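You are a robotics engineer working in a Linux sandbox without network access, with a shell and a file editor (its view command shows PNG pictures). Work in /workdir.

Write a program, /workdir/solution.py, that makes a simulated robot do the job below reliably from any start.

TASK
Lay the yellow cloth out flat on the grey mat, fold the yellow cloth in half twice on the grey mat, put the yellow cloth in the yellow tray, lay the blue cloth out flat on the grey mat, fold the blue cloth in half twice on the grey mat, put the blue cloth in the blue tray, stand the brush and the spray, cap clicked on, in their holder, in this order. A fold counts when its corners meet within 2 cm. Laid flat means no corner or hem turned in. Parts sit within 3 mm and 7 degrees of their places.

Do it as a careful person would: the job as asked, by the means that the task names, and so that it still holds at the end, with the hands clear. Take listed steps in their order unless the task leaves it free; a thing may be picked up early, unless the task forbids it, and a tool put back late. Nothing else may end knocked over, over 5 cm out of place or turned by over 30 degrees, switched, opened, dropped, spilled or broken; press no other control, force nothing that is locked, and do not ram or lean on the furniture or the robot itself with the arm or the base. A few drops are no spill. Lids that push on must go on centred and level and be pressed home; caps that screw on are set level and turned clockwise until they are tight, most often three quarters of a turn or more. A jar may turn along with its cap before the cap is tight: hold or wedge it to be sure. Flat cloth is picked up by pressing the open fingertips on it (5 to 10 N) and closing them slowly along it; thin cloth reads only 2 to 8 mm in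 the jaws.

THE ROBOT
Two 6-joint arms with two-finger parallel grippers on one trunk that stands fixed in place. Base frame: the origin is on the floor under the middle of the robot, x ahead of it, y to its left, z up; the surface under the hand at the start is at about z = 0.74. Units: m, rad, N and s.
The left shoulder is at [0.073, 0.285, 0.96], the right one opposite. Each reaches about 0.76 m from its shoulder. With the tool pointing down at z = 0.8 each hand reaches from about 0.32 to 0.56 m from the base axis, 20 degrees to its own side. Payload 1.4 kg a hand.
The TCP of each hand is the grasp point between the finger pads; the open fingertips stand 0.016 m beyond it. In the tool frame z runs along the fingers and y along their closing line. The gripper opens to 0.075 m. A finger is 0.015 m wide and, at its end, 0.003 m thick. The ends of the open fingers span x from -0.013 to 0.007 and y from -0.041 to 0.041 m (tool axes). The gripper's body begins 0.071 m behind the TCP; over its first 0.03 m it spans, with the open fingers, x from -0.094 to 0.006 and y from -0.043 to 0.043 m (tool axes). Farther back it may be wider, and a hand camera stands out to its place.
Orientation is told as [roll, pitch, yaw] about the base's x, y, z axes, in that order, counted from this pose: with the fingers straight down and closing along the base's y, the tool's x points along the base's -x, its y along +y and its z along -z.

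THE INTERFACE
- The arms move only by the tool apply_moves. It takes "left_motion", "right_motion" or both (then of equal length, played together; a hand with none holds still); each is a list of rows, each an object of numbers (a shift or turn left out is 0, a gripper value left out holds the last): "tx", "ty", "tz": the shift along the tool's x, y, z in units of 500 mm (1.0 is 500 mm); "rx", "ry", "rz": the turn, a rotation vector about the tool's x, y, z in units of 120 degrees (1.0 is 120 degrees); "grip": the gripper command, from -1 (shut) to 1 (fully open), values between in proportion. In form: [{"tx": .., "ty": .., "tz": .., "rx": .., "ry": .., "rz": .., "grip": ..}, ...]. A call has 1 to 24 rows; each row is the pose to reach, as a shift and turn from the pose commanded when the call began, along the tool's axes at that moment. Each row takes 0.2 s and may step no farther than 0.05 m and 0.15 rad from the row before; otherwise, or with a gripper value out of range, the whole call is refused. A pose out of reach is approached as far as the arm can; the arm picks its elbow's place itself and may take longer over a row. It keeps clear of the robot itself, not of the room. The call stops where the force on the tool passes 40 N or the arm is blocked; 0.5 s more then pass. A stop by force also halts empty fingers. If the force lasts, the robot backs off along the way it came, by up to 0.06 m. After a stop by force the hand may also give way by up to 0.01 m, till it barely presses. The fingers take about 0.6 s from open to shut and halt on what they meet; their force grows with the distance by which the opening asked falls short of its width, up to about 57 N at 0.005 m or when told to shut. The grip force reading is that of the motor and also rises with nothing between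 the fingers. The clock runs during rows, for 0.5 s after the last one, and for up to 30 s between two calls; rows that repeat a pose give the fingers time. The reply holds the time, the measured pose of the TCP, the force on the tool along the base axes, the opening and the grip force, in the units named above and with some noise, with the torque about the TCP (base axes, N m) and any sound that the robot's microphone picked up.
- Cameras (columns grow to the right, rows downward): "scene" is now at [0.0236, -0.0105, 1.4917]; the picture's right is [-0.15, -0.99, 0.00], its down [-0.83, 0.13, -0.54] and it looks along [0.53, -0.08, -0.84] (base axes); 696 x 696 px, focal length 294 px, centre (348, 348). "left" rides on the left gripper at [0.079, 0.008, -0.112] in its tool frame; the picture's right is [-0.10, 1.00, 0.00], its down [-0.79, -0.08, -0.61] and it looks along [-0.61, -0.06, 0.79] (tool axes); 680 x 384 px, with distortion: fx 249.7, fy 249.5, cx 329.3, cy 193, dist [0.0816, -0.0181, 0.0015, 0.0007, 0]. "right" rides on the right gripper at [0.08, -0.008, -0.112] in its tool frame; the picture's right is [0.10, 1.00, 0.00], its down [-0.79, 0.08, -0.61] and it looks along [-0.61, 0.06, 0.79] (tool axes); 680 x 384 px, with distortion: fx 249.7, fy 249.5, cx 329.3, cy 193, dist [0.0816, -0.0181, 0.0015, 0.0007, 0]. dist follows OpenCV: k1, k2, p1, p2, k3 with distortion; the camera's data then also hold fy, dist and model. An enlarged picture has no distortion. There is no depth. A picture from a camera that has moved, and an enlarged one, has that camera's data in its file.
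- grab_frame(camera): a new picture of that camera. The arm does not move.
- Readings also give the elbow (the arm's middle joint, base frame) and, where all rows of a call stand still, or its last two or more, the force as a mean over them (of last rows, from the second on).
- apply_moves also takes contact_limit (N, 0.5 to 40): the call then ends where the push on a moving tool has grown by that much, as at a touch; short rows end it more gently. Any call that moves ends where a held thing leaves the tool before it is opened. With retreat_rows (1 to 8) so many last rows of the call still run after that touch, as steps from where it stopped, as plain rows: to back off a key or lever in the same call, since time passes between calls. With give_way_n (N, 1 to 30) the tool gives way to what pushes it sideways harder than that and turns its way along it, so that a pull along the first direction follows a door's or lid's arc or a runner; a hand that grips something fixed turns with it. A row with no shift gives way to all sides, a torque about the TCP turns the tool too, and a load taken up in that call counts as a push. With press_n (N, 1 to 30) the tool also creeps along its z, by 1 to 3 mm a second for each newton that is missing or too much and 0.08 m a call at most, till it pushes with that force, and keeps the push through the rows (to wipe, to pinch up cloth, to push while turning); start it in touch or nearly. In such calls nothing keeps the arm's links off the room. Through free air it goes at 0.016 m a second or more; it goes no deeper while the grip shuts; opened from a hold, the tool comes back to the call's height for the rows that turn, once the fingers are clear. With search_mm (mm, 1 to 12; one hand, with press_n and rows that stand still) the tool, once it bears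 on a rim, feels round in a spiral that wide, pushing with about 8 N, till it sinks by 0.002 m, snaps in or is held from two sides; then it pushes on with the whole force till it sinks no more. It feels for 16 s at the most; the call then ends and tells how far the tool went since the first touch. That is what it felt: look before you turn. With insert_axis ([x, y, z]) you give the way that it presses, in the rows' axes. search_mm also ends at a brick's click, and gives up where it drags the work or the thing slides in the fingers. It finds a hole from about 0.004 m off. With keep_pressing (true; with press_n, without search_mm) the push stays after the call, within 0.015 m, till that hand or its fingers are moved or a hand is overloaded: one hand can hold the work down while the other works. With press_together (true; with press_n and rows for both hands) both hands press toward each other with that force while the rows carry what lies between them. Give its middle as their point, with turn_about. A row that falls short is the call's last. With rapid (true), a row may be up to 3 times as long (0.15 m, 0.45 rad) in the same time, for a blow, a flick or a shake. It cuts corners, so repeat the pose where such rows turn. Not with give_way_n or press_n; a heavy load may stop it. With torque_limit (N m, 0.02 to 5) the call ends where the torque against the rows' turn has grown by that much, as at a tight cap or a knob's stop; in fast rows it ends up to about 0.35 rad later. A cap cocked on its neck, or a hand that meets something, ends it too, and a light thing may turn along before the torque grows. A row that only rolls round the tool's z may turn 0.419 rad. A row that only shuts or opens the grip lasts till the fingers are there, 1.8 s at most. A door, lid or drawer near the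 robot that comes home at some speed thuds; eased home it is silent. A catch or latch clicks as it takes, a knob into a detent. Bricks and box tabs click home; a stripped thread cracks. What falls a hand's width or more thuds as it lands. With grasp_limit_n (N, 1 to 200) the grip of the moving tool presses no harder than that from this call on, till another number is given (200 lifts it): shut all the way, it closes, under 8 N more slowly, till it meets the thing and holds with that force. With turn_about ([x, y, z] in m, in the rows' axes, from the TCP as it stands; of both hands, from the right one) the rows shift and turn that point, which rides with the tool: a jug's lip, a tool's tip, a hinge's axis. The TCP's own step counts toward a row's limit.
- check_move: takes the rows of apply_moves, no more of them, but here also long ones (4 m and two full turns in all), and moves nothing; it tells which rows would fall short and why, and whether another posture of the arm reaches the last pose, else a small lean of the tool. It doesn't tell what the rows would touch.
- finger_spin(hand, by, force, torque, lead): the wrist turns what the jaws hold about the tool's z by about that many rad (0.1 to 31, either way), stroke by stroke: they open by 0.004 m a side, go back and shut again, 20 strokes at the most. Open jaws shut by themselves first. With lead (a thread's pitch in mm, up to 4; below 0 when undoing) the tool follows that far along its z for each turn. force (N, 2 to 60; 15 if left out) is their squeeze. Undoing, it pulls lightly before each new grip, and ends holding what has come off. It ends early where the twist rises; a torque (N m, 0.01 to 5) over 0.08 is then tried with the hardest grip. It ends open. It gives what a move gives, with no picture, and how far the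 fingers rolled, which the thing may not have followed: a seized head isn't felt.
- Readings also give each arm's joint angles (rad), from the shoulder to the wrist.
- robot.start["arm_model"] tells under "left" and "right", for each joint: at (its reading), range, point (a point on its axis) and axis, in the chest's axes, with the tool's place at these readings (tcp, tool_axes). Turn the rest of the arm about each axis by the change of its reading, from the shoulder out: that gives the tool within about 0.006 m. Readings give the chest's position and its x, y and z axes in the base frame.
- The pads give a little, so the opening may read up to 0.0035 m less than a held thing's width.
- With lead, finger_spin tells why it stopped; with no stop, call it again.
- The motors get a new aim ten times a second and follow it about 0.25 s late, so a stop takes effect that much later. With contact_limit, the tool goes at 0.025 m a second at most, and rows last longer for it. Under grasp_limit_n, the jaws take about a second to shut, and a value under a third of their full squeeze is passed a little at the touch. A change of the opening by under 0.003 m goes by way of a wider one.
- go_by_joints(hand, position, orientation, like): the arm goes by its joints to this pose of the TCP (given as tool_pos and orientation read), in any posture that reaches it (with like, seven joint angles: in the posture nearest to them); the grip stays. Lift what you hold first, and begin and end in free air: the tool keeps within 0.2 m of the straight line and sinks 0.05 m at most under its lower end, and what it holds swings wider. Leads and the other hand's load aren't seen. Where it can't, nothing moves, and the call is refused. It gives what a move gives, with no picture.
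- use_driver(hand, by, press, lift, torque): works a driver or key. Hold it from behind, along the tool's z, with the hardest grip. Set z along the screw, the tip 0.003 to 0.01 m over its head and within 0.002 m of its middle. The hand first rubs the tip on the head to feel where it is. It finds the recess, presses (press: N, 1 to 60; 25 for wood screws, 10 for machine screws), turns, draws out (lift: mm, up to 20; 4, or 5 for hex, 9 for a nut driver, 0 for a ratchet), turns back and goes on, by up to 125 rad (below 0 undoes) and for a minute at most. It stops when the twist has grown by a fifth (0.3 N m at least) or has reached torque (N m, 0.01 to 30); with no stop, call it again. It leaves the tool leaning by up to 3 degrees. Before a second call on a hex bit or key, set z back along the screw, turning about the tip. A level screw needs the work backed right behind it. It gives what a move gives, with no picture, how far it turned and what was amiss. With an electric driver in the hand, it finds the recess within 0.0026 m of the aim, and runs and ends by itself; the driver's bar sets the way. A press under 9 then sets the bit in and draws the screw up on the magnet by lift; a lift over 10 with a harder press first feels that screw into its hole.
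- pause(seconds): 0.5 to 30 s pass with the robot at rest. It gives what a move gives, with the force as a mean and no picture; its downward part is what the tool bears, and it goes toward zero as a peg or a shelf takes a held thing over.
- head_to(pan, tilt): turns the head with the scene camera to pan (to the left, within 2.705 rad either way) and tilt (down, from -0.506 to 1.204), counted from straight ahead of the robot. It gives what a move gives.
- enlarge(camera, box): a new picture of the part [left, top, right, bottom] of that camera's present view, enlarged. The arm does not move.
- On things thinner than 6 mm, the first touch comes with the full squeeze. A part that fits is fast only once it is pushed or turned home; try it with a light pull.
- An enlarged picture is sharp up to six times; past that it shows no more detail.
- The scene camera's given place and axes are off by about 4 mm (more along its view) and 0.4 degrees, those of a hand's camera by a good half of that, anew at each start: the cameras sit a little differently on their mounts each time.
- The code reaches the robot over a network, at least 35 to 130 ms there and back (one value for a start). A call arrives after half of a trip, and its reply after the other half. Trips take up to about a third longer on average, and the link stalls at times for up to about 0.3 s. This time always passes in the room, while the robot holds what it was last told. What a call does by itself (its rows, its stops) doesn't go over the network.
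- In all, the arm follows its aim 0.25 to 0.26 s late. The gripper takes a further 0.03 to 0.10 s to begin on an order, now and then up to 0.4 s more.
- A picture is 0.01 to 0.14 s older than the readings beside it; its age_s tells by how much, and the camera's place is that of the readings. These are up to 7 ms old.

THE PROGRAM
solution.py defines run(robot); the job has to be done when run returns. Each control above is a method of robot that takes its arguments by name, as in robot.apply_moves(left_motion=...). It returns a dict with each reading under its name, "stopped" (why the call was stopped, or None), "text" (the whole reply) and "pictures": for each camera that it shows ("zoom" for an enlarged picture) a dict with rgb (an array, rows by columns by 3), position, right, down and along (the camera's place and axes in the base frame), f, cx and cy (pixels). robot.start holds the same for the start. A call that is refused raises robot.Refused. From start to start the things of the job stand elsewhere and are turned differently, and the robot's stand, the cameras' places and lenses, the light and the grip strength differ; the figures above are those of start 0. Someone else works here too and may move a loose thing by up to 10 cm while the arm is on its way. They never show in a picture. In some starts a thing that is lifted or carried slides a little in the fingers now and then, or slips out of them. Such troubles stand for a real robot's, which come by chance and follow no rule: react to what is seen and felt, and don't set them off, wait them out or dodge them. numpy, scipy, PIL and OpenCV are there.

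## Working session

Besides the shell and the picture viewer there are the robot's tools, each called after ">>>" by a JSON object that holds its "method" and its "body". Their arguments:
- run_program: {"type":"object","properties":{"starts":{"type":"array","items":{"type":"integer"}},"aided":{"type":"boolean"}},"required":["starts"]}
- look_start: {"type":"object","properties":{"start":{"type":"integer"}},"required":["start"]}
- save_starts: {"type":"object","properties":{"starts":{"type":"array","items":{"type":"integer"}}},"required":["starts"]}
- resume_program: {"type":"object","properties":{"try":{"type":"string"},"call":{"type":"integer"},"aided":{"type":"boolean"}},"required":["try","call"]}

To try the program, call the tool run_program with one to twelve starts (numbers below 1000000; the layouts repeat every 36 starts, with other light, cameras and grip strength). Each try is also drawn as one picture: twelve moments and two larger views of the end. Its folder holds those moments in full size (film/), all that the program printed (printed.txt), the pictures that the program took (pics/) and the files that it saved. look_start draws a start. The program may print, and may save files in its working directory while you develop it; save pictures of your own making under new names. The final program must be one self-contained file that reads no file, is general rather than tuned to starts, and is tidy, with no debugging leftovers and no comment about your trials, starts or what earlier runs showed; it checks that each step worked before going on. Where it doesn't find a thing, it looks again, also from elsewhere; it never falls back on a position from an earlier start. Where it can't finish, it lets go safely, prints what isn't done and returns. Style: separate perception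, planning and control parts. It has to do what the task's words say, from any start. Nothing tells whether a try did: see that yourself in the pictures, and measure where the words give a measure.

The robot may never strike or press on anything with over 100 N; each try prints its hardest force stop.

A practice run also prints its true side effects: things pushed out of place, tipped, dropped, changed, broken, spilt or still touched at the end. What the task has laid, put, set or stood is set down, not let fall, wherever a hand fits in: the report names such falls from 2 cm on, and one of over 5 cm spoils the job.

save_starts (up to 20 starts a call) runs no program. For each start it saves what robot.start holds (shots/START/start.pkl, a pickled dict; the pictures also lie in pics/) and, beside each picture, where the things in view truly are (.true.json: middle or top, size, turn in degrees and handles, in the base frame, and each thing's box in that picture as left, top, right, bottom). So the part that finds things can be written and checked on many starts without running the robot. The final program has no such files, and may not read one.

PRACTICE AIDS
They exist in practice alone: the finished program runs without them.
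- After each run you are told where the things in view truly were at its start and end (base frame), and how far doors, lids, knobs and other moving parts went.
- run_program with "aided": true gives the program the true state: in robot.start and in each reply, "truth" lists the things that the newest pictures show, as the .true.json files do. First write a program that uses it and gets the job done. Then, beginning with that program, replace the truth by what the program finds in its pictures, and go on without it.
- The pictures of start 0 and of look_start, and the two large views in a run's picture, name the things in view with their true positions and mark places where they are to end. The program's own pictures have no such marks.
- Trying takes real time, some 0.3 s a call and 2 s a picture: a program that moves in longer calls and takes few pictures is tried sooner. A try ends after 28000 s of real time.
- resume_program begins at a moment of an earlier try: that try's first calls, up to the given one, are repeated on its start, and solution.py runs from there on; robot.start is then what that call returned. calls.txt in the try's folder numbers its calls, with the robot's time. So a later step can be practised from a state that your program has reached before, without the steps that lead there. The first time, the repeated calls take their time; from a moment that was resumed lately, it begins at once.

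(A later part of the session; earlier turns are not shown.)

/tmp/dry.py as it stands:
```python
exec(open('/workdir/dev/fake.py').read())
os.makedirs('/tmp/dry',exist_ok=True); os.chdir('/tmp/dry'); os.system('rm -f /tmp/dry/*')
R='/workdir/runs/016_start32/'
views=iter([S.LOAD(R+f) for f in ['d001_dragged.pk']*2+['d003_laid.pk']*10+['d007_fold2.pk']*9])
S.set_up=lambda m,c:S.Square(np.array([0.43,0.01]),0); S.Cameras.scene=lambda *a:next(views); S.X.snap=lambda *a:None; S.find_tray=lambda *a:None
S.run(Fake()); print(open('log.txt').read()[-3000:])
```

```bash
cd /workdir && cat src/30_cloth.py src/45_clothplan.py
```

```text
# ----------------------------------------------------------------------------
# Perception: trays and cloths
# ----------------------------------------------------------------------------

COLOURS = {"yellow": (24, 122), "blue": (106, 95), "red": (0, 120), "teal": (84, 85)}  # hue, least saturation
TRAY_HALF, TRAY_RIM, TRAY_FLOOR = 0.088, 0.02, 0.004
CLOTH_HEIGHT = 0.002


def colour_mask(view, colour):
    hue, least = COLOURS[colour]
    hsv = cv2.cvtColor(cv2.GaussianBlur(view.rgb, (0, 0), 0.7), cv2.COLOR_RGB2HSV).astype(np.float32)
    return ((abs(wrap(hsv[..., 0] - hue, 180)) < 11) & (hsv[..., 1] > least) & (hsv[..., 2] > 25)).astype(np.uint8)


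def hull_mask(view, points):
    hull = cv2.convexHull(np.round(view.project(points) * 8).astype(np.int32))
    return cv2.fillConvexPoly(np.zeros(view.rgb.shape[:2], np.uint8), hull, 1, shift=3)


def tray_box(tray, margin=0.0):
    return [at(place, height) for place in tray.place(SQUARE * (TRAY_HALF + margin)) for height in (0.0, TRAY_RIM)]


def find_tray(view, colour):
    """The square of this colour that has a tray's size, or None."""
    mask = colour_mask(view, colour).astype(np.float32)
    grid = Grid(view.on_level(np.array(mask.shape[::-1]) / 2), 0.45, 0.003)
    top = view.sample(mask, grid.points(TRAY_RIM / 2))
    size, best = int(2 * TRAY_HALF / grid.step), (0.0, None)
    for yaw in np.radians(np.arange(-45, 45, 5)):
        turn = cv2.getRotationMatrix2D(tuple((np.array(top.shape) - 1) / 2), -np.degrees(yaw), 1.0)
        upright = cv2.warpAffine(top, turn, top.shape)
        inside, near, far = (cv2.blur(upright, (n, n)) * n * n for n in (size - 2, size + 4, size + 10))
        score = 3 * inside / (size - 2) ** 2 - 2 - (far - near) / (12 * size + 84)
        row, column = np.unravel_index(score.argmax(), score.shape)
        pixel = cv2.invertAffineTransform(turn) @ [column, row, 1]
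        best = max(best, (score.max(), Square(grid.place(pixel), yaw)), key=lambda pair: pair[0])
    return refine_tray(view, mask, best[1]) if best[0] > 0.35 else None


def refine_tray(view, mask, tray):
    """Fit the tray's silhouette to the mask's border."""
    inner = cv2.distanceTransform(mask.astype(np.uint8), cv2.DIST_L2, 5)
    distance = cv2.distanceTransform(1 - mask.astype(np.uint8), cv2.DIST_L2, 5) - inner
    shares = np.linspace(0.12, 0.88, 15)[:, None]

    def gaps(x):
        square, points = Square(x[:2], x[2]), []
        corners = square.place(SQUARE * TRAY_HALF)
        for a, b in zip(corners, np.roll(corners, -1, 0)):
            faces_camera = left_of(b - a) @ (view.pose.p[:2] - a) < 0
            points += [at(place, 0.002 if faces_camera else TRAY_RIM) for place in a + shares * (b - a)]
        return ndimage.map_coordinates(distance, view.project(points).T[::-1], order=1, mode="nearest")

    x = least_squares(gaps, [*tray.middle, tray.yaw], loss="cauchy", f_scale=2.0, x_scale=[0.01, 0.01, 0.1],
                      diff_step=None).x
    return Square(x[:2], x[2])


def resampled(loop, step=0.001):
    closed = np.vstack([loop, loop[:1]])
    length = np.r_[0, np.cumsum(np.linalg.norm(np.diff(closed, axis=0), axis=1))]
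    marks = np.arange(0, length[-1], step)
    return np.stack([np.interp(marks, length, closed[:, k]) for k in (0, 1)], 1)


def signed_area(loop):
    return 0.5 * float(np.sum(loop[:, 0] * np.roll(loop[:, 1], -1) - loop[:, 1] * np.roll(loop[:, 0], -1)))


@dataclass
class Corner:
    """A sharp turn of a cloth's outline, which runs counterclockwise."""
    place: np.ndarray
    index: int
    edges: np.ndarray  # directions of the outline's two arms: the one before, the one after
    lengths: np.ndarray  # how far they run straight
    angle: float
    square: float  # near 1 for a sharp right angle
    quality: float  # near 1 if it also lies flat and single

    @property
    def inward(self):
        return unit(self.edges.sum(0))


class Cloth:
    """A cloth as one picture shows it, laid onto the table's plane."""

    def __init__(self, view, mask, hidden, height):
        self.view, self.mask, self.height = view, mask, height
        contour = max(cv2.findContours(mask, cv2.RETR_EXTERNAL, cv2.CHAIN_APPROX_NONE)[0], key=len)[:, 0]
        contour = ndimage.gaussian_filter1d(contour.astype(float), 1.0, axis=0, mode="wrap")
        outline = resampled(view.on_level(contour, height)[:, :2])
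        self.outline = outline if signed_area(outline) > 0 else outline[::-1]
        self.area = signed_area(self.outline)
        self.grid = Grid((outline.min(0) + outline.max(0)) / 2, np.ptp(outline, axis=0) / 2 + 0.02, 0.001)
        self.filled = cv2.fillPoly(np.zeros(self.grid.shape, np.uint8),
                                   [np.round(self.grid.pixel(outline)).astype(np.int32)], 1)
        self.depth = cv2.distanceTransform(self.filled, cv2.DIST_L2, 5) * self.grid.step
        self.middle = self.grid.place(np.argwhere(self.filled).mean(0)[::-1])
        self.top = view.sample(view.rgb, self.grid.points(height))
        self.creases = self._creases()
        pixels = np.round(view.project([at(place, height) for place in self.outline])).astype(int)
        pixels = np.clip(pixels, 0, np.array(mask.shape[::-1]) - 1)
        self.cut = cv2.dilate(hidden, np.ones((9, 9), np.uint8))[pixels[:, 1], pixels[:, 0]] > 0
        self.corners = self._corners()

    def _creases(self):
        """The steepness of the shading within the outline, in shares of the brightness per millimetre."""
        inside = (self.depth > 0.0025).astype(np.float32)
        light = np.log(self.top.max(-1).astype(np.float32) + 5)
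        smooth = cv2.GaussianBlur(light * inside, (0, 0), 1.5) / (cv2.GaussianBlur(inside, (0, 0), 1.5) + 1e-6)
        return np.hypot(*np.gradient(smooth)) * inside

    def stretch(self, index, first, last):
        return self.outline[np.arange(index + first, index + last, np.sign(last - first)) % len(self.outline)]

    def _angles(self, span):
        before, after = (np.roll(self.outline, k, 0) - self.outline for k in (span, -span))
        return (np.arctan2(*before.T[::-1]) - np.arctan2(*after.T[::-1])) % (2 * np.pi)

    def _straight(self, index, way):
        """How far the outline runs from this point without leaving its chord."""
        arm = self.stretch(index, 2 * way, min(400, len(self.outline) // 2) * way)
        for count in range(10, len(arm), 3):
            if abs((arm[:count] - arm[0]) @ left_of(unit(arm[count] - arm[0]))).max() > 0.0015 + 1.5e-5 * count:
                return norm(arm[count - 3] - self.outline[index])
        return norm(arm[-1] - self.outline[index])

    def _corners(self):
        sharp, wide = self._angles(9), self._angles(30)
        turn = sharp + self._angles(18)
        peaks = (turn == ndimage.minimum_filter1d(turn, 21, mode="wrap")) & (sharp < 2.5)
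        corners = []
        for index in np.nonzero(peaks & ~ndimage.maximum_filter1d(self.cut, 21, mode="wrap"))[0]:
            arms = [self.stretch(index, 3 * way, 22 * way) for way in (-1, 1)]
            edges = np.array([unit(arm[-7:].mean(0) - arm[:7].mean(0)) for arm in arms])
            angle = (heading(edges[0]) - heading(edges[1])) % (2 * np.pi)
            place = self.outline[index]
            if 0.5 < angle < 2.4:
                normals = np.array([left_of(edge) for edge in edges])
                meeting = np.linalg.solve(normals, [n @ arm.mean(0) for n, arm in zip(normals, arms)])
                place = meeting if norm(meeting - place) < 0.005 else place
            shape = np.array([(sharp[index] - 1.68) / 0.3, (angle - np.pi / 2) / 0.25, (wide[index] - np.pi / 2) / 0.35])
            near = (np.linalg.norm(self.grid.points()[..., :2] - place, axis=-1) < 0.04) & (self.depth > 0.003)
            creased = np.percentile(self.creases[near], 92) if near.any() else 1.0
            square = float(np.exp(-shape @ shape / 4))
            lengths = np.array([self._straight(index, way) for way in (-1, 1)])
            corners.append(Corner(place, int(index), edges, lengths, angle, square, square / (1 + (creased / 0.03) ** 2)))
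        return corners


class Quad:
    """Four straight hems fitted to a cloth's outline, counterclockwise."""

    def __init__(self, cloth):
        outline = cloth.outline
        corners = cv2.boxPoints(cv2.minAreaRect(outline.astype(np.float32))).astype(float)
        corners = corners if signed_area(corners) > 0 else corners[::-1]
        for _ in range(3):
            shares, insets = self._measure(corners, outline)
            lines = []
            for k, start in enumerate(corners):
                mine = (abs(insets).argmin(0) == k) & (abs(shares[k] - 0.5) < 0.4)
                points = outline[mine] if mine.sum() > 10 else np.array([start, corners[(k + 1) % 4]])
                line = cv2.fitLine((1000 * points).astype(np.float32), cv2.DIST_HUBER, 0, 0.01, 0.01).ravel()
                lines.append([*left_of(line[:2]), left_of(line[:2]) @ line[2:] / 1000])
            pairs = np.stack([np.roll(lines, 1, 0), lines], 1)
            if abs(np.linalg.det(pairs[..., :2])).min() < 0.5:
                break
            corners = np.linalg.solve(pairs[..., :2], pairs[..., 2:])[..., 0]
        shares, insets = self._measure(corners, outline)
        self.corners, self.middle = corners, corners.mean(0)
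        self.lengths = np.linalg.norm(np.roll(corners, -1, 0) - corners, axis=1)
        self.midpoints = (np.roll(corners, -1, 0) + corners) / 2
        self.corner_gaps = np.maximum(np.linalg.norm(outline[:, None] - corners, axis=-1).min(0), 0.0)
        self.hem_gaps = np.array([np.max(abs(insets[k]), initial=0.0,
                                         where=(abs(insets).argmin(0) == k) & (abs(shares[k] - 0.5) < 0.4))
                                  for k in range(4)])

    @staticmethod
    def _measure(corners, points):
        """For each hem and point: how far along the hem it lies, as a share, and how far inside."""
        hems = np.roll(corners, -1, 0) - corners
        offsets = points - corners[:, None]
        lengths = np.linalg.norm(hems, axis=1, keepdims=True) + 1e-9
        return ((offsets * hems[:, None]).sum(-1) / lengths ** 2,
                (offsets * (hems[:, ::-1] * [-1, 1])[:, None]).sum(-1) / lengths)

    def inward(self, k):
        return unit(unit(self.corners[k - 1] - self.corners[k]) + unit(self.corners[(k + 1) % 4] - self.corners[k]))


def find_cloth(view, colour, tray=None, hidden=None, height=CLOTH_HEIGHT):
    """The largest patch of this colour outside its tray, or None."""
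    hidden = np.zeros(view.rgb.shape[:2], np.uint8) if hidden is None else hidden.astype(np.uint8)
    hidden[[0, -1]] = hidden[:, [0, -1]] = 1
    if tray is not None:
        hidden |= hull_mask(view, tray_box(tray, 0.004))
    mask = cv2.morphologyEx(colour_mask(view, colour) & (1 - hidden), cv2.MORPH_OPEN, np.ones((2, 2), np.uint8))
    mask = np.maximum(mask, np.roll(mask, -1, (0, 1))) & colour_mask(view, colour) & (1 - hidden)
    count, labels, stats, _ = cv2.connectedComponentsWithStats(mask)
    if count < 2 or stats[1:, cv2.CC_STAT_AREA].max() < 600:
        return None
    return Cloth(view, (labels == 1 + stats[1:, cv2.CC_STAT_AREA].argmax()).astype(np.uint8), hidden, height)


# ----------------------------------------------------------------------------
# Planning: spreading, folding and stowing a cloth
# ----------------------------------------------------------------------------

CLOTH_SIDE = 0.25


@dataclass
class Carry:
    """A pinch by one or both hands, the way they then go, and how they let go."""
    pinches: dict
    way: list  # poses per hand, step by step
    onward: np.ndarray  # the direction in which the cloth is laid down
    spread: dict = None  # per hand, the pinch that is undone to draw the pleat out


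def spreading(room, hand, inner, yaw, onward, opening=PINCH_OPENING):
    """Ways to open the jaws on the table while the inner finger stays at this place."""
    anchor = -np.sign(left_of(along(yaw)) @ onward)
    end = inner - anchor * opening / 2 * left_of(along(yaw))
    return [row[-1] for row in leaning_pinches(room, hand, [inner - 0.035 * onward, end], yaw, anchor=anchor, opening=opening)
            if abs(row[-1].yaw - yaw) < 1e-6]


def pair_way(room, stations, yaws, leans):
    """Both hands' poses along stations of (middle, height, gap, turn), or None."""
    way = []
    for middle, height, gap, turn in stations:
        points = {hand: at(middle + SIDE[hand] * gap / 2 * along(np.pi / 2 + turn), height) for hand in HANDS}
        holds = pair_of_holds(room, points, {hand: yaws[hand] + turn for hand in HANDS},
                              {hand: leans[hand] * along(yaws[hand] + turn) for hand in HANDS})
        if holds is None:
            return None
        way.append({hand: hold.pose() for hand, hold in holds.items()})
    return way


def rising(start, end, count=3):
    """Stations from one to the other that gain their height early."""
    return [tuple(a + (min(1.0, 1.5 * share) if k == 1 else share) * (b - a) for k, (a, b) in enumerate(zip(start, end)))
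            for share in np.linspace(0, 1, count + 1)]


def laying(length):
    """How far short of its end, and how high, a hand goes that lays down cloth hanging so long."""
    return [(length + 0.045, length + 0.03), (length + 0.015, length - 0.005), (length / 2 + 0.015, length / 2),
            (0.025, 0.02), (0.0, 0.004)]


def station_of(pinches, height):
    across = pinches["left"].place - pinches["right"].place
    return (pinches["left"].place + pinches["right"].place) / 2, height, norm(across), wrap(heading(across) - np.pi / 2)


def plan_hang(room, cloth, first, second, targets, length=CLOTH_SIDE, style=(1.57, 0.009, 0.016, 0.046, 0.0)):
    """Lift the cloth by two corners that follow each other, and lay it down at one of the targets."""
    plans = []
    slant, inset_along, inset_across, opening, stretch = style
    for way, corners in ((1.0, {"right": first, "left": second}), (-1.0, {"left": first, "right": second})):
        if abs(wrap(heading(corners["left"].place - corners["right"].place) - np.pi / 2)) > 1.7:
            continue
        hems = {hand: corner.edges[int(corner is first)] for hand, corner in corners.items()}
        zero = {hand: heading(hems[hand]) + SIDE[hand] * np.pi / 2 for hand in HANDS}
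        options = {}
        for hand in HANDS:
            best = zero[hand] - way * SIDE[hand] * slant
            offset = np.array([inset_along, inset_across]) + (opening / 2 * along(slant) if inset_along else 0)
            options[hand] = pinch_options(
                room, hand, cloth, corners[hand].place + offset[0] * hems[hand] - offset[1] * way * along(zero[hand]),
                [best + turn + half for turn in (-0.25, 0, 0.25) for half in (0, np.pi)],
                lambda yaw: 8 * wrap(yaw - best, np.pi) ** 2 + 3 * max(0, abs(wrap(yaw - zero[hand] + SIDE[hand] * 0.7)) - 1.7), opening)
        pair = pair_of_pinches(room, options)
        if pair is None:
            continue
        cost, pinches = pair
        yaws = {hand: wrap(pinches[hand].yaw - zero[hand] + SIDE[hand] * 0.7) - SIDE[hand] * 0.7 for hand in HANDS}
        held = {}
        for hand, pinch in pinches.items():
            fingers = pinch.place + np.outer([-1, 1], left_of(along(pinch.yaw))) * pinch.opening / 2
            held[hand] = turned(max(fingers - corners[hand].place, key=norm), -zero[hand])
        gap = length + stretch - sum(abs(point[1]) for point in held.values())
        inset = np.mean([abs(point[0]) for point in held.values()])
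        hang, onward = CLOTH_SIDE - inset, np.array([way, 0.0])
        for rank, target in enumerate(targets):
            end = target + onward * (CLOTH_SIDE / 2 - inset)
            spreads = [spreading(room, hand, end + [0, SIDE[hand] * gap / 2], yaws[hand], onward, opening) for hand in HANDS]
            spread = next(({"left": left, "right": right} for left, right in itertools.product(*spreads)
                           if room.apart({"left": left.pose(0, 0), "right": right.pose(0, 0)})), None)
            stations = [(end - onward * short, height, gap, 0.0) for short, height in laying(hang)[:3] + [(0.022, 0.052)]]
            start = station_of(pinches, 0.04)
            lifting = rising((*start[:2], min(start[2], gap), start[3]), stations[0])
            poses = spread and pair_way(room, lifting + stations[1:], yaws, {hand: spread[hand].lean for hand in HANDS})
            if poses:
                plans.append((cost + 0.2 * rank + 0.3 * abs(start[3]), Carry(pinches, poses, onward, spread)))
                break
    return min(plans, key=lambda plan: plan[0], default=None)


def plan_drag(room, hand, cloth, corner, route, height):
    """Draw the cloth by a corner along a route, and lay that corner out at its end."""
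    onward = unit(route[-1] - route[-2] if len(route) > 1 else route[0] - corner.place)
    turn = wrap(heading(onward) - heading(-corner.inward))
    best = heading(corner.inward) + np.pi / 2
    options = pinch_options(room, hand, cloth, corner.place,
                            [best + more + half for more in (-0.6, -0.3, 0, 0.3, 0.6) for half in (0, np.pi)],
                            lambda yaw: 2 * wrap(yaw - best, np.pi) ** 2)
    for _, pinch in options[:12]:
        for share in (1.0, 0.7, 0.4):
            spreads = spreading(room, hand, route[-1], pinch.yaw + share * turn, onward)
            if not spreads:
                continue
            places = [pinch.place, *route[:-1], route[-1] - 0.022 * onward]
            holds = [reachable_hold(room, hand, at(place, z), pinch.yaw + k / (len(places) - 1) * share * turn)
                     for k, (place, z) in enumerate(zip(places, np.broadcast_to(height, len(places))))]
            if all(holds):
                way = [pinch.pose(0.03), *(hold.pose() for hold in holds)]
                return Carry({hand: pinch}, [{hand: pose} for pose in way], onward, {hand: spreads[0]})
    return None


def fold_pinches(room, ends, insets, opening):
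    """The best pair of pinches, closing across the line between these ends, and its cost; or None."""
    line = unit(ends[0] - ends[1])
    places = sorted([ends[0] - insets[0] * line, ends[1] + insets[1] * line], key=lambda place: -place[1])
    options = {hand: sorted(((2 * (pinch.lean - 0.1) ** 2 + 0.1 * abs(pinch.yaw - azimuth(room, hand, place)), pinch)
                             for yaw in (heading(line), heading(-line))
                             for pinch, in leaning_pinches(room, hand, [place], yaw, opening=opening)),
                            key=lambda option: option[0])
               for hand, place in zip(HANDS, places)}
    return pair_of_pinches(room, options)


def plan_fold(room, pinches, length, target, onward):
    """Lift a cloth double by pinches on its middle line and lay it down with its middle at target; or None."""
    start, pleat = station_of(pinches, 0.03), pinches["left"].opening / 2
    gap, turn = start[2] + 0.003, start[3] + wrap(heading(onward) - start[3], np.pi)
    yaws = {hand: pinches[hand].yaw - start[3] for hand in HANDS}
    hang = length / 2 - pleat
    end = target + onward * (hang - length / 4)
    stations = [(start[0], hang + 0.025, gap, start[3])] + [(end - onward * short, height, gap, turn)
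                                                            for short, height in laying(hang)]
    way = pair_way(room, stations + [(end + onward * (pleat + 0.008), 0.008, gap, turn)], yaws,
                   {hand: pinch.lean for hand, pinch in pinches.items()})
    return way and Carry(pinches, [{hand: pinch.pose(0.03) for hand, pinch in pinches.items()}] + way, onward)


def fold_places(mat, onward, toward):
    """Places on the mat for the middle of a once-folded cloth whose fold leads onward, the nearest to toward first."""
    free = MAT_HALF - 0.012 - CLOTH_SIDE * (abs(onward) / 4 + abs(onward[::-1]) / 2)
    places = [mat.place(free * share) for share in itertools.product((-1, 0, 1), (-1, -0.5, 0, 0.5, 1))]
    return sorted(places, key=lambda place: norm(place - toward))


def plan_first_fold(room, quad, side, second):
    """Fold the flat cloth and lay it turned so that both hands can take it for the second fold; or None."""
    k = int(abs(quad.midpoints[:2, 1] - quad.midpoints[2:, 1]).argmax())
    pair = fold_pinches(room, quad.midpoints[[k, k + 2]], (0.012, 0.012), PINCH_OPENING)
    for count in (3, 8) if pair else ():
        for angle in np.radians([60, 70, 50, 80, 90, 100, -60, -70, -80, -90, -100]) * side:
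            for target in fold_places(room.mat, along(angle), np.array([0.42, 0.0]))[:count]:
                ends = target + np.outer([1, -1], along(angle)) * CLOTH_SIDE / 4
                if all(fold_pinches(room, ends + [shift, 0], *second) for shift in (0.008, -0.008)):
                    plan = plan_fold(room, pair[1], CLOTH_SIDE, target, along(angle))
                    if plan:
                        return plan
    return None


def plan_second_fold(room, spine, hem, length, side, insets, opening):
    """Fold the once-folded cloth across and lay it with its closed corner toward the tray on that side; or None."""
    pair = fold_pinches(room, [spine, hem], insets, opening)
    if pair is None:
        return None
    holder = min(HANDS, key=lambda hand: norm(pair[1][hand].place - spine))
    angles = [0.0, 0.3, -0.3] if SIDE[holder] == side else [side * 1.2, side * 0.9, side * 0.6, side * 0.3, 0.0]
    for angle, (x, y) in itertools.product(angles, [(-0.04, 0.06), (-0.04, 0.0), (0.02, 0.05), (0.02, 0.0), (-0.06, -0.06), (0.05, 0.0)]):
        plan = plan_fold(room, pair[1], length, room.mat.place([x, side * y]), along(angle))
        if plan:
            return plan
    return None


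def plan_stow(room, hand, corner, inward, tray, kind, height):
    """Draw the folded cloth by its closed corner over the rim and along the tray's diagonal; or None."""
    onward = max((unit(turned(c, tray.yaw)) for c in SQUARE), key=lambda way: way @ unit(tray.middle - room.mat.middle))
    across, inset, opening, roll = kind
    for half in sorted((0, np.pi), key=lambda half: abs(wrap(heading(inward) + (0 if across else np.pi / 2) + half - azimuth(room, hand, corner)))):
        yaw = heading(inward) + (0 if across else np.pi / 2) + half
        anchor = 0.0 if across else np.sign(left_of(along(yaw)) @ inward)
        held = inset + (0 if across else opening / 2)
        for pinch, in leaning_pinches(room, hand, [corner + inset * inward], yaw, opening=opening, anchor=anchor, roll=-anchor * roll)[:1]:
            end = tray.middle + onward * (CLOTH_SIDE / 8 ** 0.5 - held + 0.008)
            turn = wrap(heading(onward) - heading(-inward))
            start = pinch.pose(0.03, 0.0).tip[:2]
            route = [(start - 0.01 * inward, height, 0.0), (end - 0.17 * onward, height, turn), (end - 0.08 * onward, height, turn),
                     (end - 0.015 * onward, 0.03, turn), (end, TRAY_FLOOR + 0.006, turn)]
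            holds = [reachable_hold(room, hand, at(place, z), pinch.yaw + more) for place, z, more in route]
            if all(holds):
                return Carry({hand: pinch}, [{hand: hold.pose()} for hold in holds], onward)
    return None
```

```bash
cd /workdir && cat src/20_calib.py dev/xlib.py dev/dbg.py dev/e8.py dev/fake.py dev/dry.py build.py
```

```text
# ----------------------------------------------------------------------------
# Perception: the mat, and the cameras' and arms' errors measured against it
# ----------------------------------------------------------------------------

SQUARE = np.array([[-1.0, -1.0], [1.0, -1.0], [1.0, 1.0], [-1.0, 1.0]])


@dataclass
class Square:
    """The mat or a tray."""
    middle: np.ndarray
    yaw: float

    def place(self, offsets):
        return self.middle + turned(offsets, self.yaw)

    def offset(self, places):
        return turned(np.asarray(places, float) - self.middle, -self.yaw)

    def outline(self, count=60):
        """Points along the four edges, and their outward normals."""
        corners = self.place(SQUARE * MAT_HALF)
        points, normals = [], []
        for a, b in zip(corners, np.roll(corners, -1, 0)):
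            points += [at(a + share * (b - a)) for share in np.linspace(0.02, 0.98, count)]
            normals += [np.r_[-left_of(unit(b - a)), 0.0]] * count
        return np.array(points), np.array(normals)


def brightness(rgb):
    return rgb.astype(np.float32).mean(-1)


def saturation(rgb):
    high = rgb.max(-1).astype(np.float32)
    return (high - rgb.min(-1)) / (high + 1)


def find_mat(view):
    """The grey square within a bright rim of table, or None."""
    grid = Grid([0.5, 0.0], [0.45, 0.6], 0.004)
    top = view.sample(view.rgb, grid.points())
    light, plain = np.log(brightness(top) + 5), (saturation(top) < 0.33).astype(np.float32)
    size = int(round(2 * MAT_HALF / grid.step))

    def mean(image, width):
        return ndimage.uniform_filter(image, width, mode="nearest")

    inside = mean(light, size - 3)
    rim = (mean(light, size + 9) * (size + 9) ** 2 - mean(light, size + 1) * (size + 1) ** 2) / (16 * size + 80)
    spread = np.sqrt(np.maximum(mean(light ** 2, size - 3) - inside ** 2, 0))
    score = (rim - inside - spread) * mean(plain, size - 3)
    row, column = np.unravel_index(score.argmax(), score.shape)
    return Square(grid.place([column, row]), 0.0) if score.max() > 0.15 else None


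def match_mat_edges(view, pose, points, normals, radius, hidden):
    """For each outline point, the nearest step from grey mat to bright table."""
    pixels = view.project(points, pose)
    tangent = view.project(points + 0.002 * np.cross(normals, UP), pose) - pixels
    across = tangent[:, ::-1] * [1, -1] / (np.linalg.norm(tangent, axis=1, keepdims=True) + 1e-9)
    across *= np.sign(((view.project(points + 0.002 * normals, pose) - pixels) * across).sum(1))[:, None]
    steps = np.arange(-radius - 3, radius + 3.1, 0.5)
    line = np.moveaxis(pixels[:, None] + steps[None, :, None] * across[:, None], -1, 0)[::-1]
    light = ndimage.map_coordinates(brightness(view.rgb), line, order=1, cval=np.nan)
    tint = ndimage.map_coordinates(np.maximum(saturation(view.rgb), hidden), line, order=1, cval=1.0)
    contrast = np.nan_to_num((light[:, 10:] - light[:, :-10]) / (light[:, 10:] + light[:, :-10] + 1))
    fitting = (contrast > 0.15) & (tint[:, 10:] < 0.3) & (tint[:, :-10] < 0.35) & (light[:, :-10] > 30)
    slope = np.nan_to_num(light[:, 6:-4] - light[:, 4:-6]) * fitting
    peak = slope.max(1, keepdims=True)
    near = abs(np.arange(slope.shape[1]) - slope.argmax(1)[:, None]) < 5
    weight = np.clip(slope - 0.3 * peak, 0, None) * near + 1e-12
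    shift = (weight * steps[5:-5]).sum(1) / weight.sum(1)
    found = (peak[:, 0] > 6) & ((points - pose.p) @ pose.R[:, 2] > 0.05)
    return points[found], (pixels + shift[:, None] * across)[found], across[found]


def fit_camera_to_mat(view, mat, radii, hidden=0.0):
    """The camera's pose by the mat's edges and how sure it is (information matrix), or None."""
    outline = mat.outline()
    change = np.zeros(6)

    def pose(x):
        return Pose(view.pose.p + x[3:], rot(x[:3]) @ view.pose.R)

    for radius in radii:
        points, pixels, across = match_mat_edges(view, pose(change), *outline, radius, hidden)
        if len(points) < 60:
            return None

        def residuals(x):
            gaps = ((view.project(points, pose(x)) - pixels) * across).sum(1)
            return np.r_[gaps, x[:3] / 0.12, x[3:] / 0.03]

        fit = least_squares(residuals, change, loss="soft_l1" if radius > 10 else "cauchy",
                            f_scale=max(0.5, radius / 10))
        change = fit.x
    if (abs(fit.fun[:-6]) < 0.6).sum() < max(60, 0.7 * len(points)):
        return None
    return pose(change), fit.jac.T @ fit.jac / 0.3 ** 2


def gripper_shadow(view):
    """Where the open gripper stands in its own camera's picture."""
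    hull = np.array([[262, 155], [278, 155], [282, 270], [388, 270], [388, 145], [412, 145], [565, 280],
                     [565, 384], [115, 384], [115, 280]])
    return cv2.fillPoly(np.zeros(view.rgb.shape[:2], np.float32), [hull], 1.0)


@dataclass
class Sighting:
    """One picture of the mat from a hand: what was read and what was measured."""
    reading: Pose
    told: Pose
    seen: Pose
    information: np.ndarray


def fingertip_pixels(view):
    """The ends of the two dark fingers in an enlarged picture of them against the wall, or None."""
    light = cv2.GaussianBlur(brightness(view.rgb), (0, 0), 0.8)
    labels, _ = ndimage.label(light < 0.45 * (np.median(light[:60]) + np.percentile(light, 8)))
    tips = []
    for bottom in np.array_split(labels[-1], 2):
        if not bottom.any():
            return None
        rows, columns = np.nonzero(labels == np.bincount(bottom[bottom > 0]).argmax())
        end = rows < rows.min() + 8
        tips.append([columns[end].mean(), rows[end].mean()])
    return np.array(tips)


def fingertip_gaps(view, reading, width):
    """A function of the arm's errors: how far the fingertips are seen from where they are, or None."""
    pixels = fingertip_pixels(view)
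    if pixels is None:
        return None
    rays = view.rays(pixels) @ view.pose.R @ view.told.R.T @ reading.R
    place = reading.R.T @ (view.told.p - reading.p)
    known = np.array([[0.0047, side * (width / 2 + 0.002)] for side in (-1, 1)])

    def gaps(errors):
        origin, true_rays = place + errors[15:18], rays @ rot(errors[12:15]).T
        seen = origin + true_rays * (TIP[2] - origin[2]) / true_rays[:, 2:]
        return (seen[:, :2] - known).ravel() / 0.0003

    return gaps if abs(gaps(np.zeros(18))).max() < 40 else None


def fit_arm_errors(arm, sightings, fingertips=None):
    """The arm's errors that best explain the sightings, and the fingertips' places in a picture."""
    prior = np.repeat([0.03, 0.012, 0.01, 0.004, 0.0025], [6, 3, 3, 3, 3])
    play = np.diag(np.repeat([0.002, 0.0006], 3) ** 2)
    weights = [np.linalg.cholesky(np.linalg.inv(np.linalg.inv(s.information) + play)).T for s in sightings]

    def residuals(errors):
        gaps = [errors / prior]
        for sighting, weight in zip(sightings, weights):
            camera = arm.true_camera(sighting.reading, sighting.told, errors)
            gaps.append(weight @ np.r_[rot_vector(sighting.seen.R @ camera.R.T), sighting.seen.p - camera.p])
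        if fingertips:
            gaps.append(fingertips(errors))
        return np.concatenate(gaps)

    return least_squares(residuals, arm.errors, x_scale=prior, loss="soft_l1", f_scale=2.0).x


def tipz(m, h):
    p = m.pose(h); return round(((p.tip[2] - TABLE) - 0.005 * abs(p.R[2, 0])) * 1e3, 1)
def state(m, hs):
    return ' | '.join(f"{h[0]} {m.pose(h).tip[:2].round(3)} z={tipz(m,h)} tilt={np.degrees(m.pose(h).R[2,1]):.1f} w={m.width(h)*1e3:.1f} g={m.reply[h+'_gripper_force']:.0f} F={m.force(h).round(0)}" for h in hs) + f" t={m.reply['time_s']} #{_CALLS[0]}"
def ways(lst): return {h: [d[h] for d in lst] for h in lst[0]}
class X:
    def __init__(s, robot):
        s.m = Motion(robot); s.c = Cameras(s.m); s.mat = set_up(s.m, s.c); s.room = Room(s.m.arms, s.mat); DBG(s.mat, NOW(s.m), _os.getcwd())
        s.rng = np.random.default_rng(int(robot.start['pictures']['scene']['f'] * 1e4)); s.strip = {h: [] for h in HANDS}; s.photos = True
    def snap(s, hs, label):
        for h in hs if s.photos and label.startswith(getattr(s,'keep','')) else ():
            im = cv2.resize(s.c.enlarged(h, [235, 75, 435, 188]).rgb, (400, 226), interpolation=cv2.INTER_AREA); im = np.clip(im.astype(np.float32) ** 0.8 * 3.3, 0, 255).astype(np.uint8)
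            cv2.putText(im, f'{h[0]} {label} w={s.m.width(h)*1e3:.1f}', (3, 16), 0, 0.55, (255, 0, 255), 2); s.strip[h].append(im)
    def flush(s, name):
        for h in HANDS:
            if s.strip[h]: SAVE(f'strip_{name}_{h[0]}', np.hstack(s.strip[h])); s.strip[h] = []
    def land(s, poses, force):
        m = s.m; up = {h: p.moved(0.009 * UP) for h, p in poses.items()}
        m.move({h: [p.moved(-0.004 * UP)] for h, p in up.items()}, speed=0.15); m.settle(up, reach=0.003, turn=0.008, tries=2)
        L = m.press(poses, force); DBG(' landed', state(m, poses), 'miss', [((m.pose(h).tip - p.tip)[:2] * 1e3).round(1).tolist() for h, p in poses.items()])
        return L
    def approach(s, P):
        ends = {h: p.pose(0.04) for h, p in P.items()}; via = s.room.way_in(ends)
        if via is None or s.m.travel(ways(via + [ends]), openings={h: p.opening for h, p in P.items()}): raise Failed('approach')
    def close(s, P, L, floor, rows=8):
        m = s.m; R = {}
        for h, p in P.items():
            R[h] = [(m.arms[h].reading_for(p.pose(floor, p.opening * max(0, 1 - (k + 1.5) / rows))).led(L[h]).moved(0.001 * (k % 2) * np.r_[along(p.yaw), 0]), p.opening * (1 - (k + 1) / rows)) for k in range(rows)]
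        cut = m.play(R)
        if cut: m.grip(dict.fromkeys(P, 0.0))
        DBG(' closed', bool(cut), state(m, P))
    def pinch(s, P, press=6, floor=0.001, tries=3):
        m = s.m; s.approach(P); todo = dict(P)
        for k in range(tries):
            L = s.land({h: p.pose(floor) for h, p in todo.items()}, press + 4 * k); s.snap(todo, 'landed')
            s.close(todo, L, floor); s.snap(todo, 'closed')
            todo = {h: p for h, p in todo.items() if m.width(h) < 0.0005}
            if not todo: return True
            DBG(' MISSED', list(todo), k)
            m.grip({h: p.opening for h, p in todo.items()}); m.move({h: [p.pose(0.02)] for h, p in todo.items()})
        return False
    def withdraw(s, hs, dz=0.05):
        m = s.m; up = {h: s.room.raised(h, m.pose(h), dz * UP) or m.pose(h).moved(dz * UP) for h in hs}
        m.move(ways([up]), speed=0.15); s.snap(hs, 'up'); via = s.room.way_in(up) or []
        m.travel(ways(via + [{h: parking_pose(h) for h in hs}]))
    def spread(s, S, onward, floor, sweep, top, press):
        m = s.m; on = np.r_[onward, 0]; slide = sweep + 0.009
        at0 = {h: p.pose(floor, 0.0).moved(-slide * on) for h, p in S.items()}
        P2 = {h: p.moved(top * UP + sweep * on) for h, p in at0.items()}; P3 = {h: p.moved(0.004 * UP) for h, p in at0.items()}
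        m.move({h: [p.moved(0.006 * UP)] for h, p in P2.items()}, speed=0.1, leads={h: m.lead(h) for h in S}); m.settle(P2, reach=0.003, turn=0.015, tries=2); DBG(' top', state(m, S)); s.snap(S, f'top{top}')
        m.move({h: [p.moved(-0.006 * on)] for h, p in P3.items()}, speed=0.05, leads={h: Pose(m.lead(h).p * [0, 0, 1], m.lead(h).R) for h in S}); DBG(' swept', state(m, S)); s.snap(S, f'sweep{sweep}')
        m.settle(P3, reach=0.005, turn=0.012, tries=1)
        L = m.press(at0, press); DBG(' pressed', state(m, S)); s.snap(S, f'press{press}')
        L = {h: Pose(l.p - on * (l.p @ on) + 0.005 * on, l.R) for h, l in L.items()}
        n = 11; rows = {h: [(m.arms[h].reading_for(p.pose(floor, p.opening * np.clip((k - 1) / 8, 0, 1)).moved(-slide * on * max(0, 1 - (k + 1) / 4))).led(L[h]), p.opening * np.clip((k - 2) / 8, 0, 1)) for k in range(n)] for h, p in S.items()}
        m.play(rows); DBG(' spread', state(m, S), [p.place.round(3).tolist() for p in S.values()]); s.snap(S, 'spread')
    def carry(s, plan, name, floor=0.001, speed=0.15, sweep=0.022, top=0.027, press=4, squeeze=9, release=0.016):
        m = s.m; P = plan.pinches; DBG('carry', name, sweep, top, press, {h: (p.place.round(3).tolist(), round(np.degrees(p.yaw)), round(float(p.lean), 2)) for h, p in P.items()})
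        s.widths = None
        if s.pinch(P, press=squeeze, floor=floor):
            if plan.spread:
                m.move(ways(plan.way), speed=speed); DBG(' carried', state(m, P)); s.widths = [round(m.width(h) * 1e3, 1) for h in P]
                s.spread(plan.spread, plan.onward, 0.001, sweep, top, press)
            elif len(P) == 2:
                m.move(ways(plan.way[:2]), speed=speed); DBG(' lifted', state(m, P)); s.snap(P, 'lifted'); SAVE('air', s.c.scene([p.place for p in P.values()], 0.13, 0.1).rgb)
                m.move(ways(plan.way[2:-1]), speed=speed); DBG(' carried', state(m, P)); s.snap(P, 'down'); s.widths = [round(m.width(h) * 1e3, 1) for h in P]
                m.settle(plan.way[-2], reach=0.004, turn=0.05, tries=1); m.grip(dict.fromkeys(P, release)); m.move(ways(plan.way[-1:]), speed=0.06, leads={h: m.lead(h) for h in P}); s.snap(P, 'free')
            else:
                m.move(ways(plan.way[:2]), speed=speed); DBG(' lifted', state(m, P)); s.snap(P, 'lifted')
                m.move(ways(plan.way[2:]), speed=speed); m.settle(plan.way[-1], reach=0.004, turn=0.05, tries=1); DBG(' carried', state(m, P)); s.snap(P, 'down'); m.grip(dict.fromkeys(P, 0.025)); s.snap(P, 'free')
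        else: m.grip(dict.fromkeys(P, 0.04))
        s.withdraw(P); s.flush(name)
    def look(s, colour, tray, name):
        v = s.c.scene(s.mat.middle + [0, 0.03 if colour == 'yellow' else -0.05], 0.26); cl = find_cloth(v, colour, tray); q = Quad(cl); SAVE(name, v); SAVE(name, DRAW(cl, q.corners))
        DBG(name, 'area', round(cl.area * 1e4), 'len', (q.lengths * 1e3).round(), 'cgap', (q.corner_gaps * 1e3).round(), 'hgap', (q.hem_gaps * 1e3).round(), [(k.place.round(3).tolist(), round(k.quality, 2)) for k in cl.corners if k.quality > 0.05], NOW(s.m))
        return cl, q
def four(cl):
    best = None
    for q in itertools.combinations(sorted(cl.corners, key=lambda k: k.index), 4):
        p = np.array([k.place for k in q])
        e = np.r_[np.linalg.norm(p - np.roll(p, 1, 0), axis=1) - 0.25, np.linalg.norm(p - np.roll(p, 2, 0), axis=1)[:2] - 0.3536]
        if best is None or norm(e) < best[0]: best = (norm(e), q)
    return best
def run(robot):
    try: go(robot)
    except Exception as e:
        import traceback; DBG(traceback.format_exc())

import pickle as _pk, time as _time, os as _os
np.set_printoptions(precision=4, suppress=True, linewidth=200)
_T0 = _time.time()
def DBG(*a):
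    with open('log.txt', 'a') as f: print(*a, file=f)
_N = [0]
def SAVE(name, obj):
    _N[0] += 1
    if isinstance(obj, np.ndarray):
        cv2.imwrite(f'd{_N[0]:03d}_{name}.jpg', obj[..., ::-1] if obj.ndim == 3 else obj, [1, 92])
    else:
        d = {k: ((v.p, v.R) if isinstance(v, Pose) else v) for k, v in obj.__dict__.items()}
        _pk.dump(d, open(f'd{_N[0]:03d}_{name}.pk', 'wb'))
def LOAD(f):
    v = View.__new__(View); d = _pk.load(open(f, 'rb'))
    v.__dict__.update({k: (Pose(*x) if isinstance(x, tuple) else x) for k, x in d.items()}); return v
_call = Motion.call
_CALLS = [0]
def _logged(self, name, **k):
    t0 = self.reply['time_s']; r = _call(self, name, **k); _CALLS[0] += 1
    n = len(k.get('left_motion', k.get('right_motion', [])))
    with open('texts.txt', 'a') as f: print(f'#{_CALLS[0]} {name} rows={n} dt={r.get("time_s", t0) - t0:.1f}', ' | '.join(l for l in r['text'].split('\n') if not any(w in l for w in ('elbow', 'chest', 'torque:', 'head pan', 'orientation'))) if name == 'apply_moves' else '', file=f)
    cut = r.get('stopped') or next((key + ' ' + str(r[key]) for key in r if 'out of reach' in key), None)
    extra = [l for l in r['text'].split('\n') if ('sound' in l or 'leant' in l or 'heard' in l)]
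    if cut or extra: DBG('   !', _CALLS[0], name, cut, extra)
    if 'truth' in r: self.truth = {**getattr(self, 'truth', {}), **{t['name']: t for t in r['truth']}}
    return r
Motion.call = _logged
def NOW(m): return f"[#{_CALLS[0]} t={m.reply['time_s']} real={_time.time()-_T0:.0f}]"
def DRAW(cloth, marks=(), scale=2):
    im = cv2.resize(cloth.top, None, fx=scale, fy=scale, interpolation=cv2.INTER_CUBIC)
    P = lambda p: tuple(int(v) for v in np.round((cloth.grid.pixel(p) + 0.5) * scale - 0.5))
    for c in cloth.corners:
        col = (255, 0, 0) if c.quality > 0.3 else (255, 255, 255)
        cv2.circle(im, P(c.place), 4, col, 1)
        cv2.putText(im, f'{c.quality:.2f}', P(c.place + 0.012 * c.inward), 0, 0.5, col, 1)
    for p in marks: cv2.drawMarker(im, P(p), (255, 0, 255), 1, 12, 2)
    cv2.putText(im, f'A={cloth.area*1e4:.0f}', (2, im.shape[0] - 5), 0, 0.6, (0, 255, 0), 1)
    n = max(im.shape[:2] + (330 * scale,)); out = np.zeros((n, n, 3), np.uint8); out[:im.shape[0], :im.shape[1]] = im
    return out
def quad_corners(cl,q):
    out=[]
    for k,p in enumerate(q.corners):
        near=[c for c in cl.corners if norm(c.place-p)<0.014]; i=int(np.linalg.norm(cl.outline-p,axis=1).argmin())
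        best=max(near,key=lambda c:c.square,default=None); ed=np.array([unit(q.corners[k-1]-p),unit(q.corners[(k+1)%4]-p)])
        if best is None or best.square<0.3: best=Corner(p,i,ed,None,1.57,0.0,0.0)
        else: best=Corner(best.place,best.index,ed,None,1.57,best.square,best.quality)
        out.append(best)
    return out
def quadlike(cl,q): return q is not None and cl.area>0.057 and abs(q.lengths-0.25).max()<0.02
def pairs(cl,q):
    if quadlike(cl,q):
        K=quad_corners(cl,q); return [(-K[i].square-K[(i+1)%4].square,K[i],K[(i+1)%4],0.25) for i in range(4)]
    out=[]; n=len(cl.outline)
    for a,b in itertools.permutations([k for k in cl.corners if k.angle<2.2],2):
        arc=(b.index-a.index)%n; ch=norm(a.place-b.place)
        if not(0.13<ch<0.275) or arc>340: continue
        bulge=max(0,(-(cl.stretch(a.index,0,arc)-a.place)@left_of(unit(b.place-a.place))).max())
        L=min(0.25,ch+0.6*(arc/1e3-ch)) if bulge<0.02 else min(0.25,ch)
        sharp=lambda k:max(k.quality,0.3*np.clip((2.1-k.angle)/0.6,0,1))
        out.append((sharp(a)+sharp(b)-15*abs(L-0.25)-12*bulge,a,b,L))
    return sorted(out,key=lambda t:-t[0])[:4]
def pull(x,cl,hands):
    room,mat=x.room,x.mat; opts=[]
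    for K in cl.corners:
        out=unit(K.place-cl.middle)
        for d in itertools.product(np.arange(-0.12,0.13,0.04),repeat=2):
            dest=mat.place(d); u=unit(dest-K.place); L=norm(dest-K.place)
            if L<0.08 or K.angle>2.2: continue
            opts.append((norm(dest-0.17*u-mat.middle)*6-out@u*1.0-K.quality*0.5-0.2*(2.2-K.angle),K,dest))
    for _,K,dest in sorted(opts,key=lambda t:t[0])[:60]:
        for h in sorted(HANDS,key=lambda h:-SIDE[h]*K.place[1])[:1]:
            if norm(dest-x.m.arms[h].base[:2])>0.60: continue
            p=plan_drag(room,h,cl,K,[dest],0.055)
            if p and room.way_in({h:p.pinches[h].pose(0.04)}) is not None: return p
def one(x,place,yaw,**k):
    o=[(2*(p.lean-0.1)**2+abs(p.yaw-azimuth(x.room,h,place))*0.1+norm(place-x.m.arms[h].base[:2]),h,p) for h in HANDS for p, in leaning_pinches(x.room,h,[place],yaw,**k)[:1]]
    return min(o,key=lambda t:t[0])[1:] if o else (None,None)
def go(robot):
    x=X(robot); m,c,mat,room=x.m,x.c,x.mat,x.room; rng=x.rng; no=int(_os.getcwd().split('start')[-1]); col='blue' if no in BLUE else 'yellow'; side=1 if col=='yellow' else -1
    x.keep=('top','sweep','press','spread'); trays={}
    for cc,sg in (('yellow',1),('blue',-1)):
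        v=c.scene(mat.place([[-0.24,0.08*sg],[0.25,0.47*sg]])); trays[cc]=find_tray(v,cc); room.things[cc]=rim_balls(trays[cc])
        if cc==col: cl=find_cloth(v,cc,trays[cc]); SAVE('heap',v); SAVE('heap',DRAW(cl))
    tray=trays[col]; c.whole('scene')
    for n in ('screen spray','dust brush','spray cap'):
        if n in m.truth: t=m.truth[n]; room.things[n]=column_balls(t['centre'],t['size'][0]/2,t['size'][2])
    room.things['holder']=np.vstack([column_balls(mat.place([dx,-0.43]),0.022,0.025) for dx in (-0.03,0,0.03)])
    cy=np.clip(0,mat.middle[1]-0.025,mat.middle[1]+0.025); targets=[np.array([mat.middle[0]+dx,cy]) for dx in (-0.01,-0.025,-0.04,0.01,0.025)]
    q=None
    for k in range(9):
        if m.reply['time_s']>215: return
        if no in FOLD and k>1 and quadlike(cl,q) and cl.area>0.059: break
        tail=float(rng.choice([0.011,0.016,0.021])); sweep=float(rng.choice([0.018,0.028])); top=tail+float(rng.choice([0.008,0.014])); plans=[]; t0=_time.time()
        if norm(cl.middle-mat.middle)<0.17:
            for sc,a,b,L in pairs(cl,q):
                p=plan_hang(room,cl,a,b,targets,L,(1.57,0.009,tail,0.044,0.0))
                if p: plans.append((p[0]-4*sc,p[1],a,b,L))
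        DBG('plan time',round(_time.time()-t0,1))
        if not plans:
            p=pull(x,cl,HANDS)
            if not p: DBG('no plan'); return
            x.carry(p,'drag',sweep=0.02,top=0.022); cl,q=x.look(col,tray,'dragged'); continue
        _,p,a,b,L=min(plans,key=lambda p:p[0]); DBG('pair',a.place,b.place,round(a.quality,2),round(b.quality,2),round(L,3))
        def gaps(cl,q,pl,pr):
            K=quad_corners(cl,q); i,j=(int(np.linalg.norm(q.corners-pp,axis=1).argmin()) for pp in (pl,pr)); return [f'{q.corner_gaps[n]*1e3:.0f}/{K[n].square:.1f}' for n in (i,j,(2*i-j)%4,(2*j-i)%4)]
        before=gaps(cl,q,p.pinches['left'].place,p.pinches['right'].place); a0=cl.area
        SAVE('plan',DRAW(cl,[pp.place+sg*pp.opening/2*left_of(along(pp.yaw)) for pp in p.pinches.values() for sg in (-1,1)]))
        x.carry(p,'hang',speed=0.18,sweep=sweep,top=round(top,3)); cl,q=x.look(col,tray,'laid')
        DBG('RES',col,'tail',tail,'sweep',sweep,'top',round(top,3),'way',int(p.onward[0]),'area',round(a0*1e4),round(cl.area*1e4),'before',*before,'after',*gaps(cl,q,p.spread['left'].place,p.spread['right'].place),'hem',int(q.hem_gaps.max()*1e3),'w',x.widths)
    if no not in FOLD: return
    opening,squeeze,kind=FOLD[no]; x.keep=''
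    t0=_time.time(); p=plan_first_fold(room,q,side,((0.008,0.008),opening)); DBG('plan time',round(_time.time()-t0,1),p and p.onward)
    x.carry(p,'fold1',speed=0.12); u=p.onward; cl,q=x.look(col,tray,'fold1')
    x.keep='trial'
    for share,(op,sq) in zip((0.22,0.78),TRIALS[no]):
        k=int((q.midpoints@u).argmin()); a,b=q.corners[k],q.corners[(k+1)%4]; d=left_of(unit(b-a)); e=a+share*(b-a); e=cl.outline[np.linalg.norm(cl.outline-e,axis=1).argmin()]
        h,p=one(x,e+0.010*d,heading(d),opening=op); DBG('layers',op,sq,h,p)
        if not h: continue
        if x.pinch({h:p},press=sq,floor=0.002,tries=1):
            x.snap([h],f'trial{op} {sq}'); m.move({h:[p.pose(0.04)]},speed=0.08); DBG(' lifted',state(m,[h])); x.snap([h],'trial up'); m.move({h:[p.pose(0.006)]},speed=0.08)
            L=m.press({h:p.pose(0.002)},6); m.grip({h:op},rows=6)
        else: m.grip({h:op})
        x.withdraw([h]); x.flush('layers')
    x.keep=''; cl,q=x.look(col,tray,'trials'); k=int((q.midpoints@u).argmax())
    p=plan_second_fold(room,q.midpoints[k],q.midpoints[(k+2)%4],0.25,side,(0.010,0.010),opening); DBG('fold2',p and p.onward)
    holder=min(HANDS,key=lambda h:norm(p.pinches[h].place-q.midpoints[k])); closed=p.way[-1][holder].tip[:2]
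    x.carry(p,'fold2',speed=0.1,floor=0.002,squeeze=squeeze,release=0.02); cl,q=x.look(col,tray,'fold2')
    k=int(np.linalg.norm(q.corners-closed,axis=1).argmin()); d=q.inward(k); tip=cl.outline[(cl.outline@d).argmin()]; h='left' if side>0 else 'right'
    p=plan_stow(room,h,tip,d,tray,kind,0.05); DBG('stow',kind,bool(p))
    x.carry(p,'stow',speed=0.1,floor=0.003); v=c.scene(tray.middle,0.12); SAVE('tray',v.rgb)
BLUE=(1,4,24)
FOLD={6:(0.06,8,(0,0.012,0.04,0.08)),7:(0.075,8,(1,0.025,0.04,0)),12:(0.06,14,(0,0.03,0.04,0)),15:(0.075,14,(0,0.012,0.04,0.04)),2:(0.05,8,(1,0.015,0.04,0))}
TRIALS={6:((0.075,4),(0.05,14)),7:((0.06,4),(0.06,20)),12:((0.075,8),(0.04,20)),15:((0.06,8),(0.05,4)),2:((0.075,14),(0.06,14))}
"""Offline dry run: a perfect fake robot that replays saved scene pictures; only catches coding errors."""
import sys,os,pickle,glob,importlib.util,numpy as np
spec=importlib.util.spec_from_file_location('sol','/workdir/solution.py'); S=importlib.util.module_from_spec(spec); sys.modules['sol']=S; spec.loader.exec_module(S)
from scipy.spatial.transform import Rotation
class Fake:
    def __init__(s):
        s.P={h:S.parking_pose(h) for h in S.HANDS}; s.w=dict.fromkeys(S.HANDS,0.075); s.t=0; s.start=s.reply(); s.start['pictures']={'scene':{'f':float(sys.argv[1]) if len(sys.argv)>1 else 290.0}}
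    def reply(s):
        r={'time_s':round(s.t,1),'stopped':None,'text':''}
        for h,p in s.P.items(): r.update({h+'_tool_pos':p.p,h+'_orientation':Rotation.from_matrix(p.R@S.POINTING_DOWN).as_euler('xyz'),h+'_gripper_width':max(s.w[h],0.0015),h+'_gripper_force':0,h+'_force':[0,0,0]})
        return r
    def apply_moves(s,rapid=False,**k):
        for h in S.HANDS:
            p0=s.P[h]
            for r in k.get(h+'_motion',[]):
                p=S.Pose(p0.p+p0.R@np.array([r['tx'],r['ty'],r['tz']])*0.5,p0.R@S.rot(np.array([r['rx'],r['ry'],r['rz']])*np.radians(120)))
                f=3 if rapid else 1
                assert S.norm(p.p-s.P[h].p)<0.05*f and S.norm(S.rot_vector(p.R.T@s.P[h].R))<0.15*f,'row too long'
                s.P[h]=p; s.w[h]=(r['grip']+1)/2*0.075
        s.t+=0.5+0.2*max(len(v) for n,v in k.items() if 'motion' in n); return s.reply()
exec(open('/workdir/dev/fake.py').read())
no=sys.argv[2]; d=f'/tmp/dry_start{no}'; os.makedirs(d,exist_ok=True); os.chdir(d); os.system(f'rm -f {d}/*')
R='/workdir/runs/'
first=[glob.glob(R+f'010_start0/d00*_{n}.pk')[0] for n in ('yellow','blue')]
views=iter([S.LOAD(f) for f in first+[R+'017_start0/d002_dragged.pk']+[R+'017_start0/d006_laid.pk']*(1 if int(no) in S.FOLD else 20)+[R+'017_start0/d014_fold1.pk']*20])
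S.set_up=lambda m,c:(setattr(m,'truth',{}),S.Square(np.array([0.433,0.01]),0))[1]; S.Cameras.scene=lambda *a:next(views); S.Cameras.whole=lambda *a:None; S.X.snap=lambda *a:None
S.run(Fake()); os.system("grep -vE '^ (landed|closed|pressed|spread|carried|top|swept)' log.txt | cut -c1-200 | tail -40")
"""build.py [experiment.py] | build.py final : concatenates src/ into solution.py (and dev/S.py for offline use)."""
import glob,sys,re
src=''.join(open(f).read() for f in sorted(glob.glob('/workdir/src/*.py')))
dbg=open('/workdir/dev/dbg.py').read()
open('/workdir/dev/S.py','w').write(src+dbg)
if len(sys.argv)>1 and sys.argv[1]=='final':
    out=''.join(l for l in src.splitlines(True) if not re.match(r'\s*(DBG|SAVE)\(',l) and '#DEV' not in l).rstrip()+'\n'
else:
    out=src+dbg+''.join(open(f).read() for f in sys.argv[1:])
compile(out,'solution.py','exec')
open('/workdir/solution.py','w').write(out)
```

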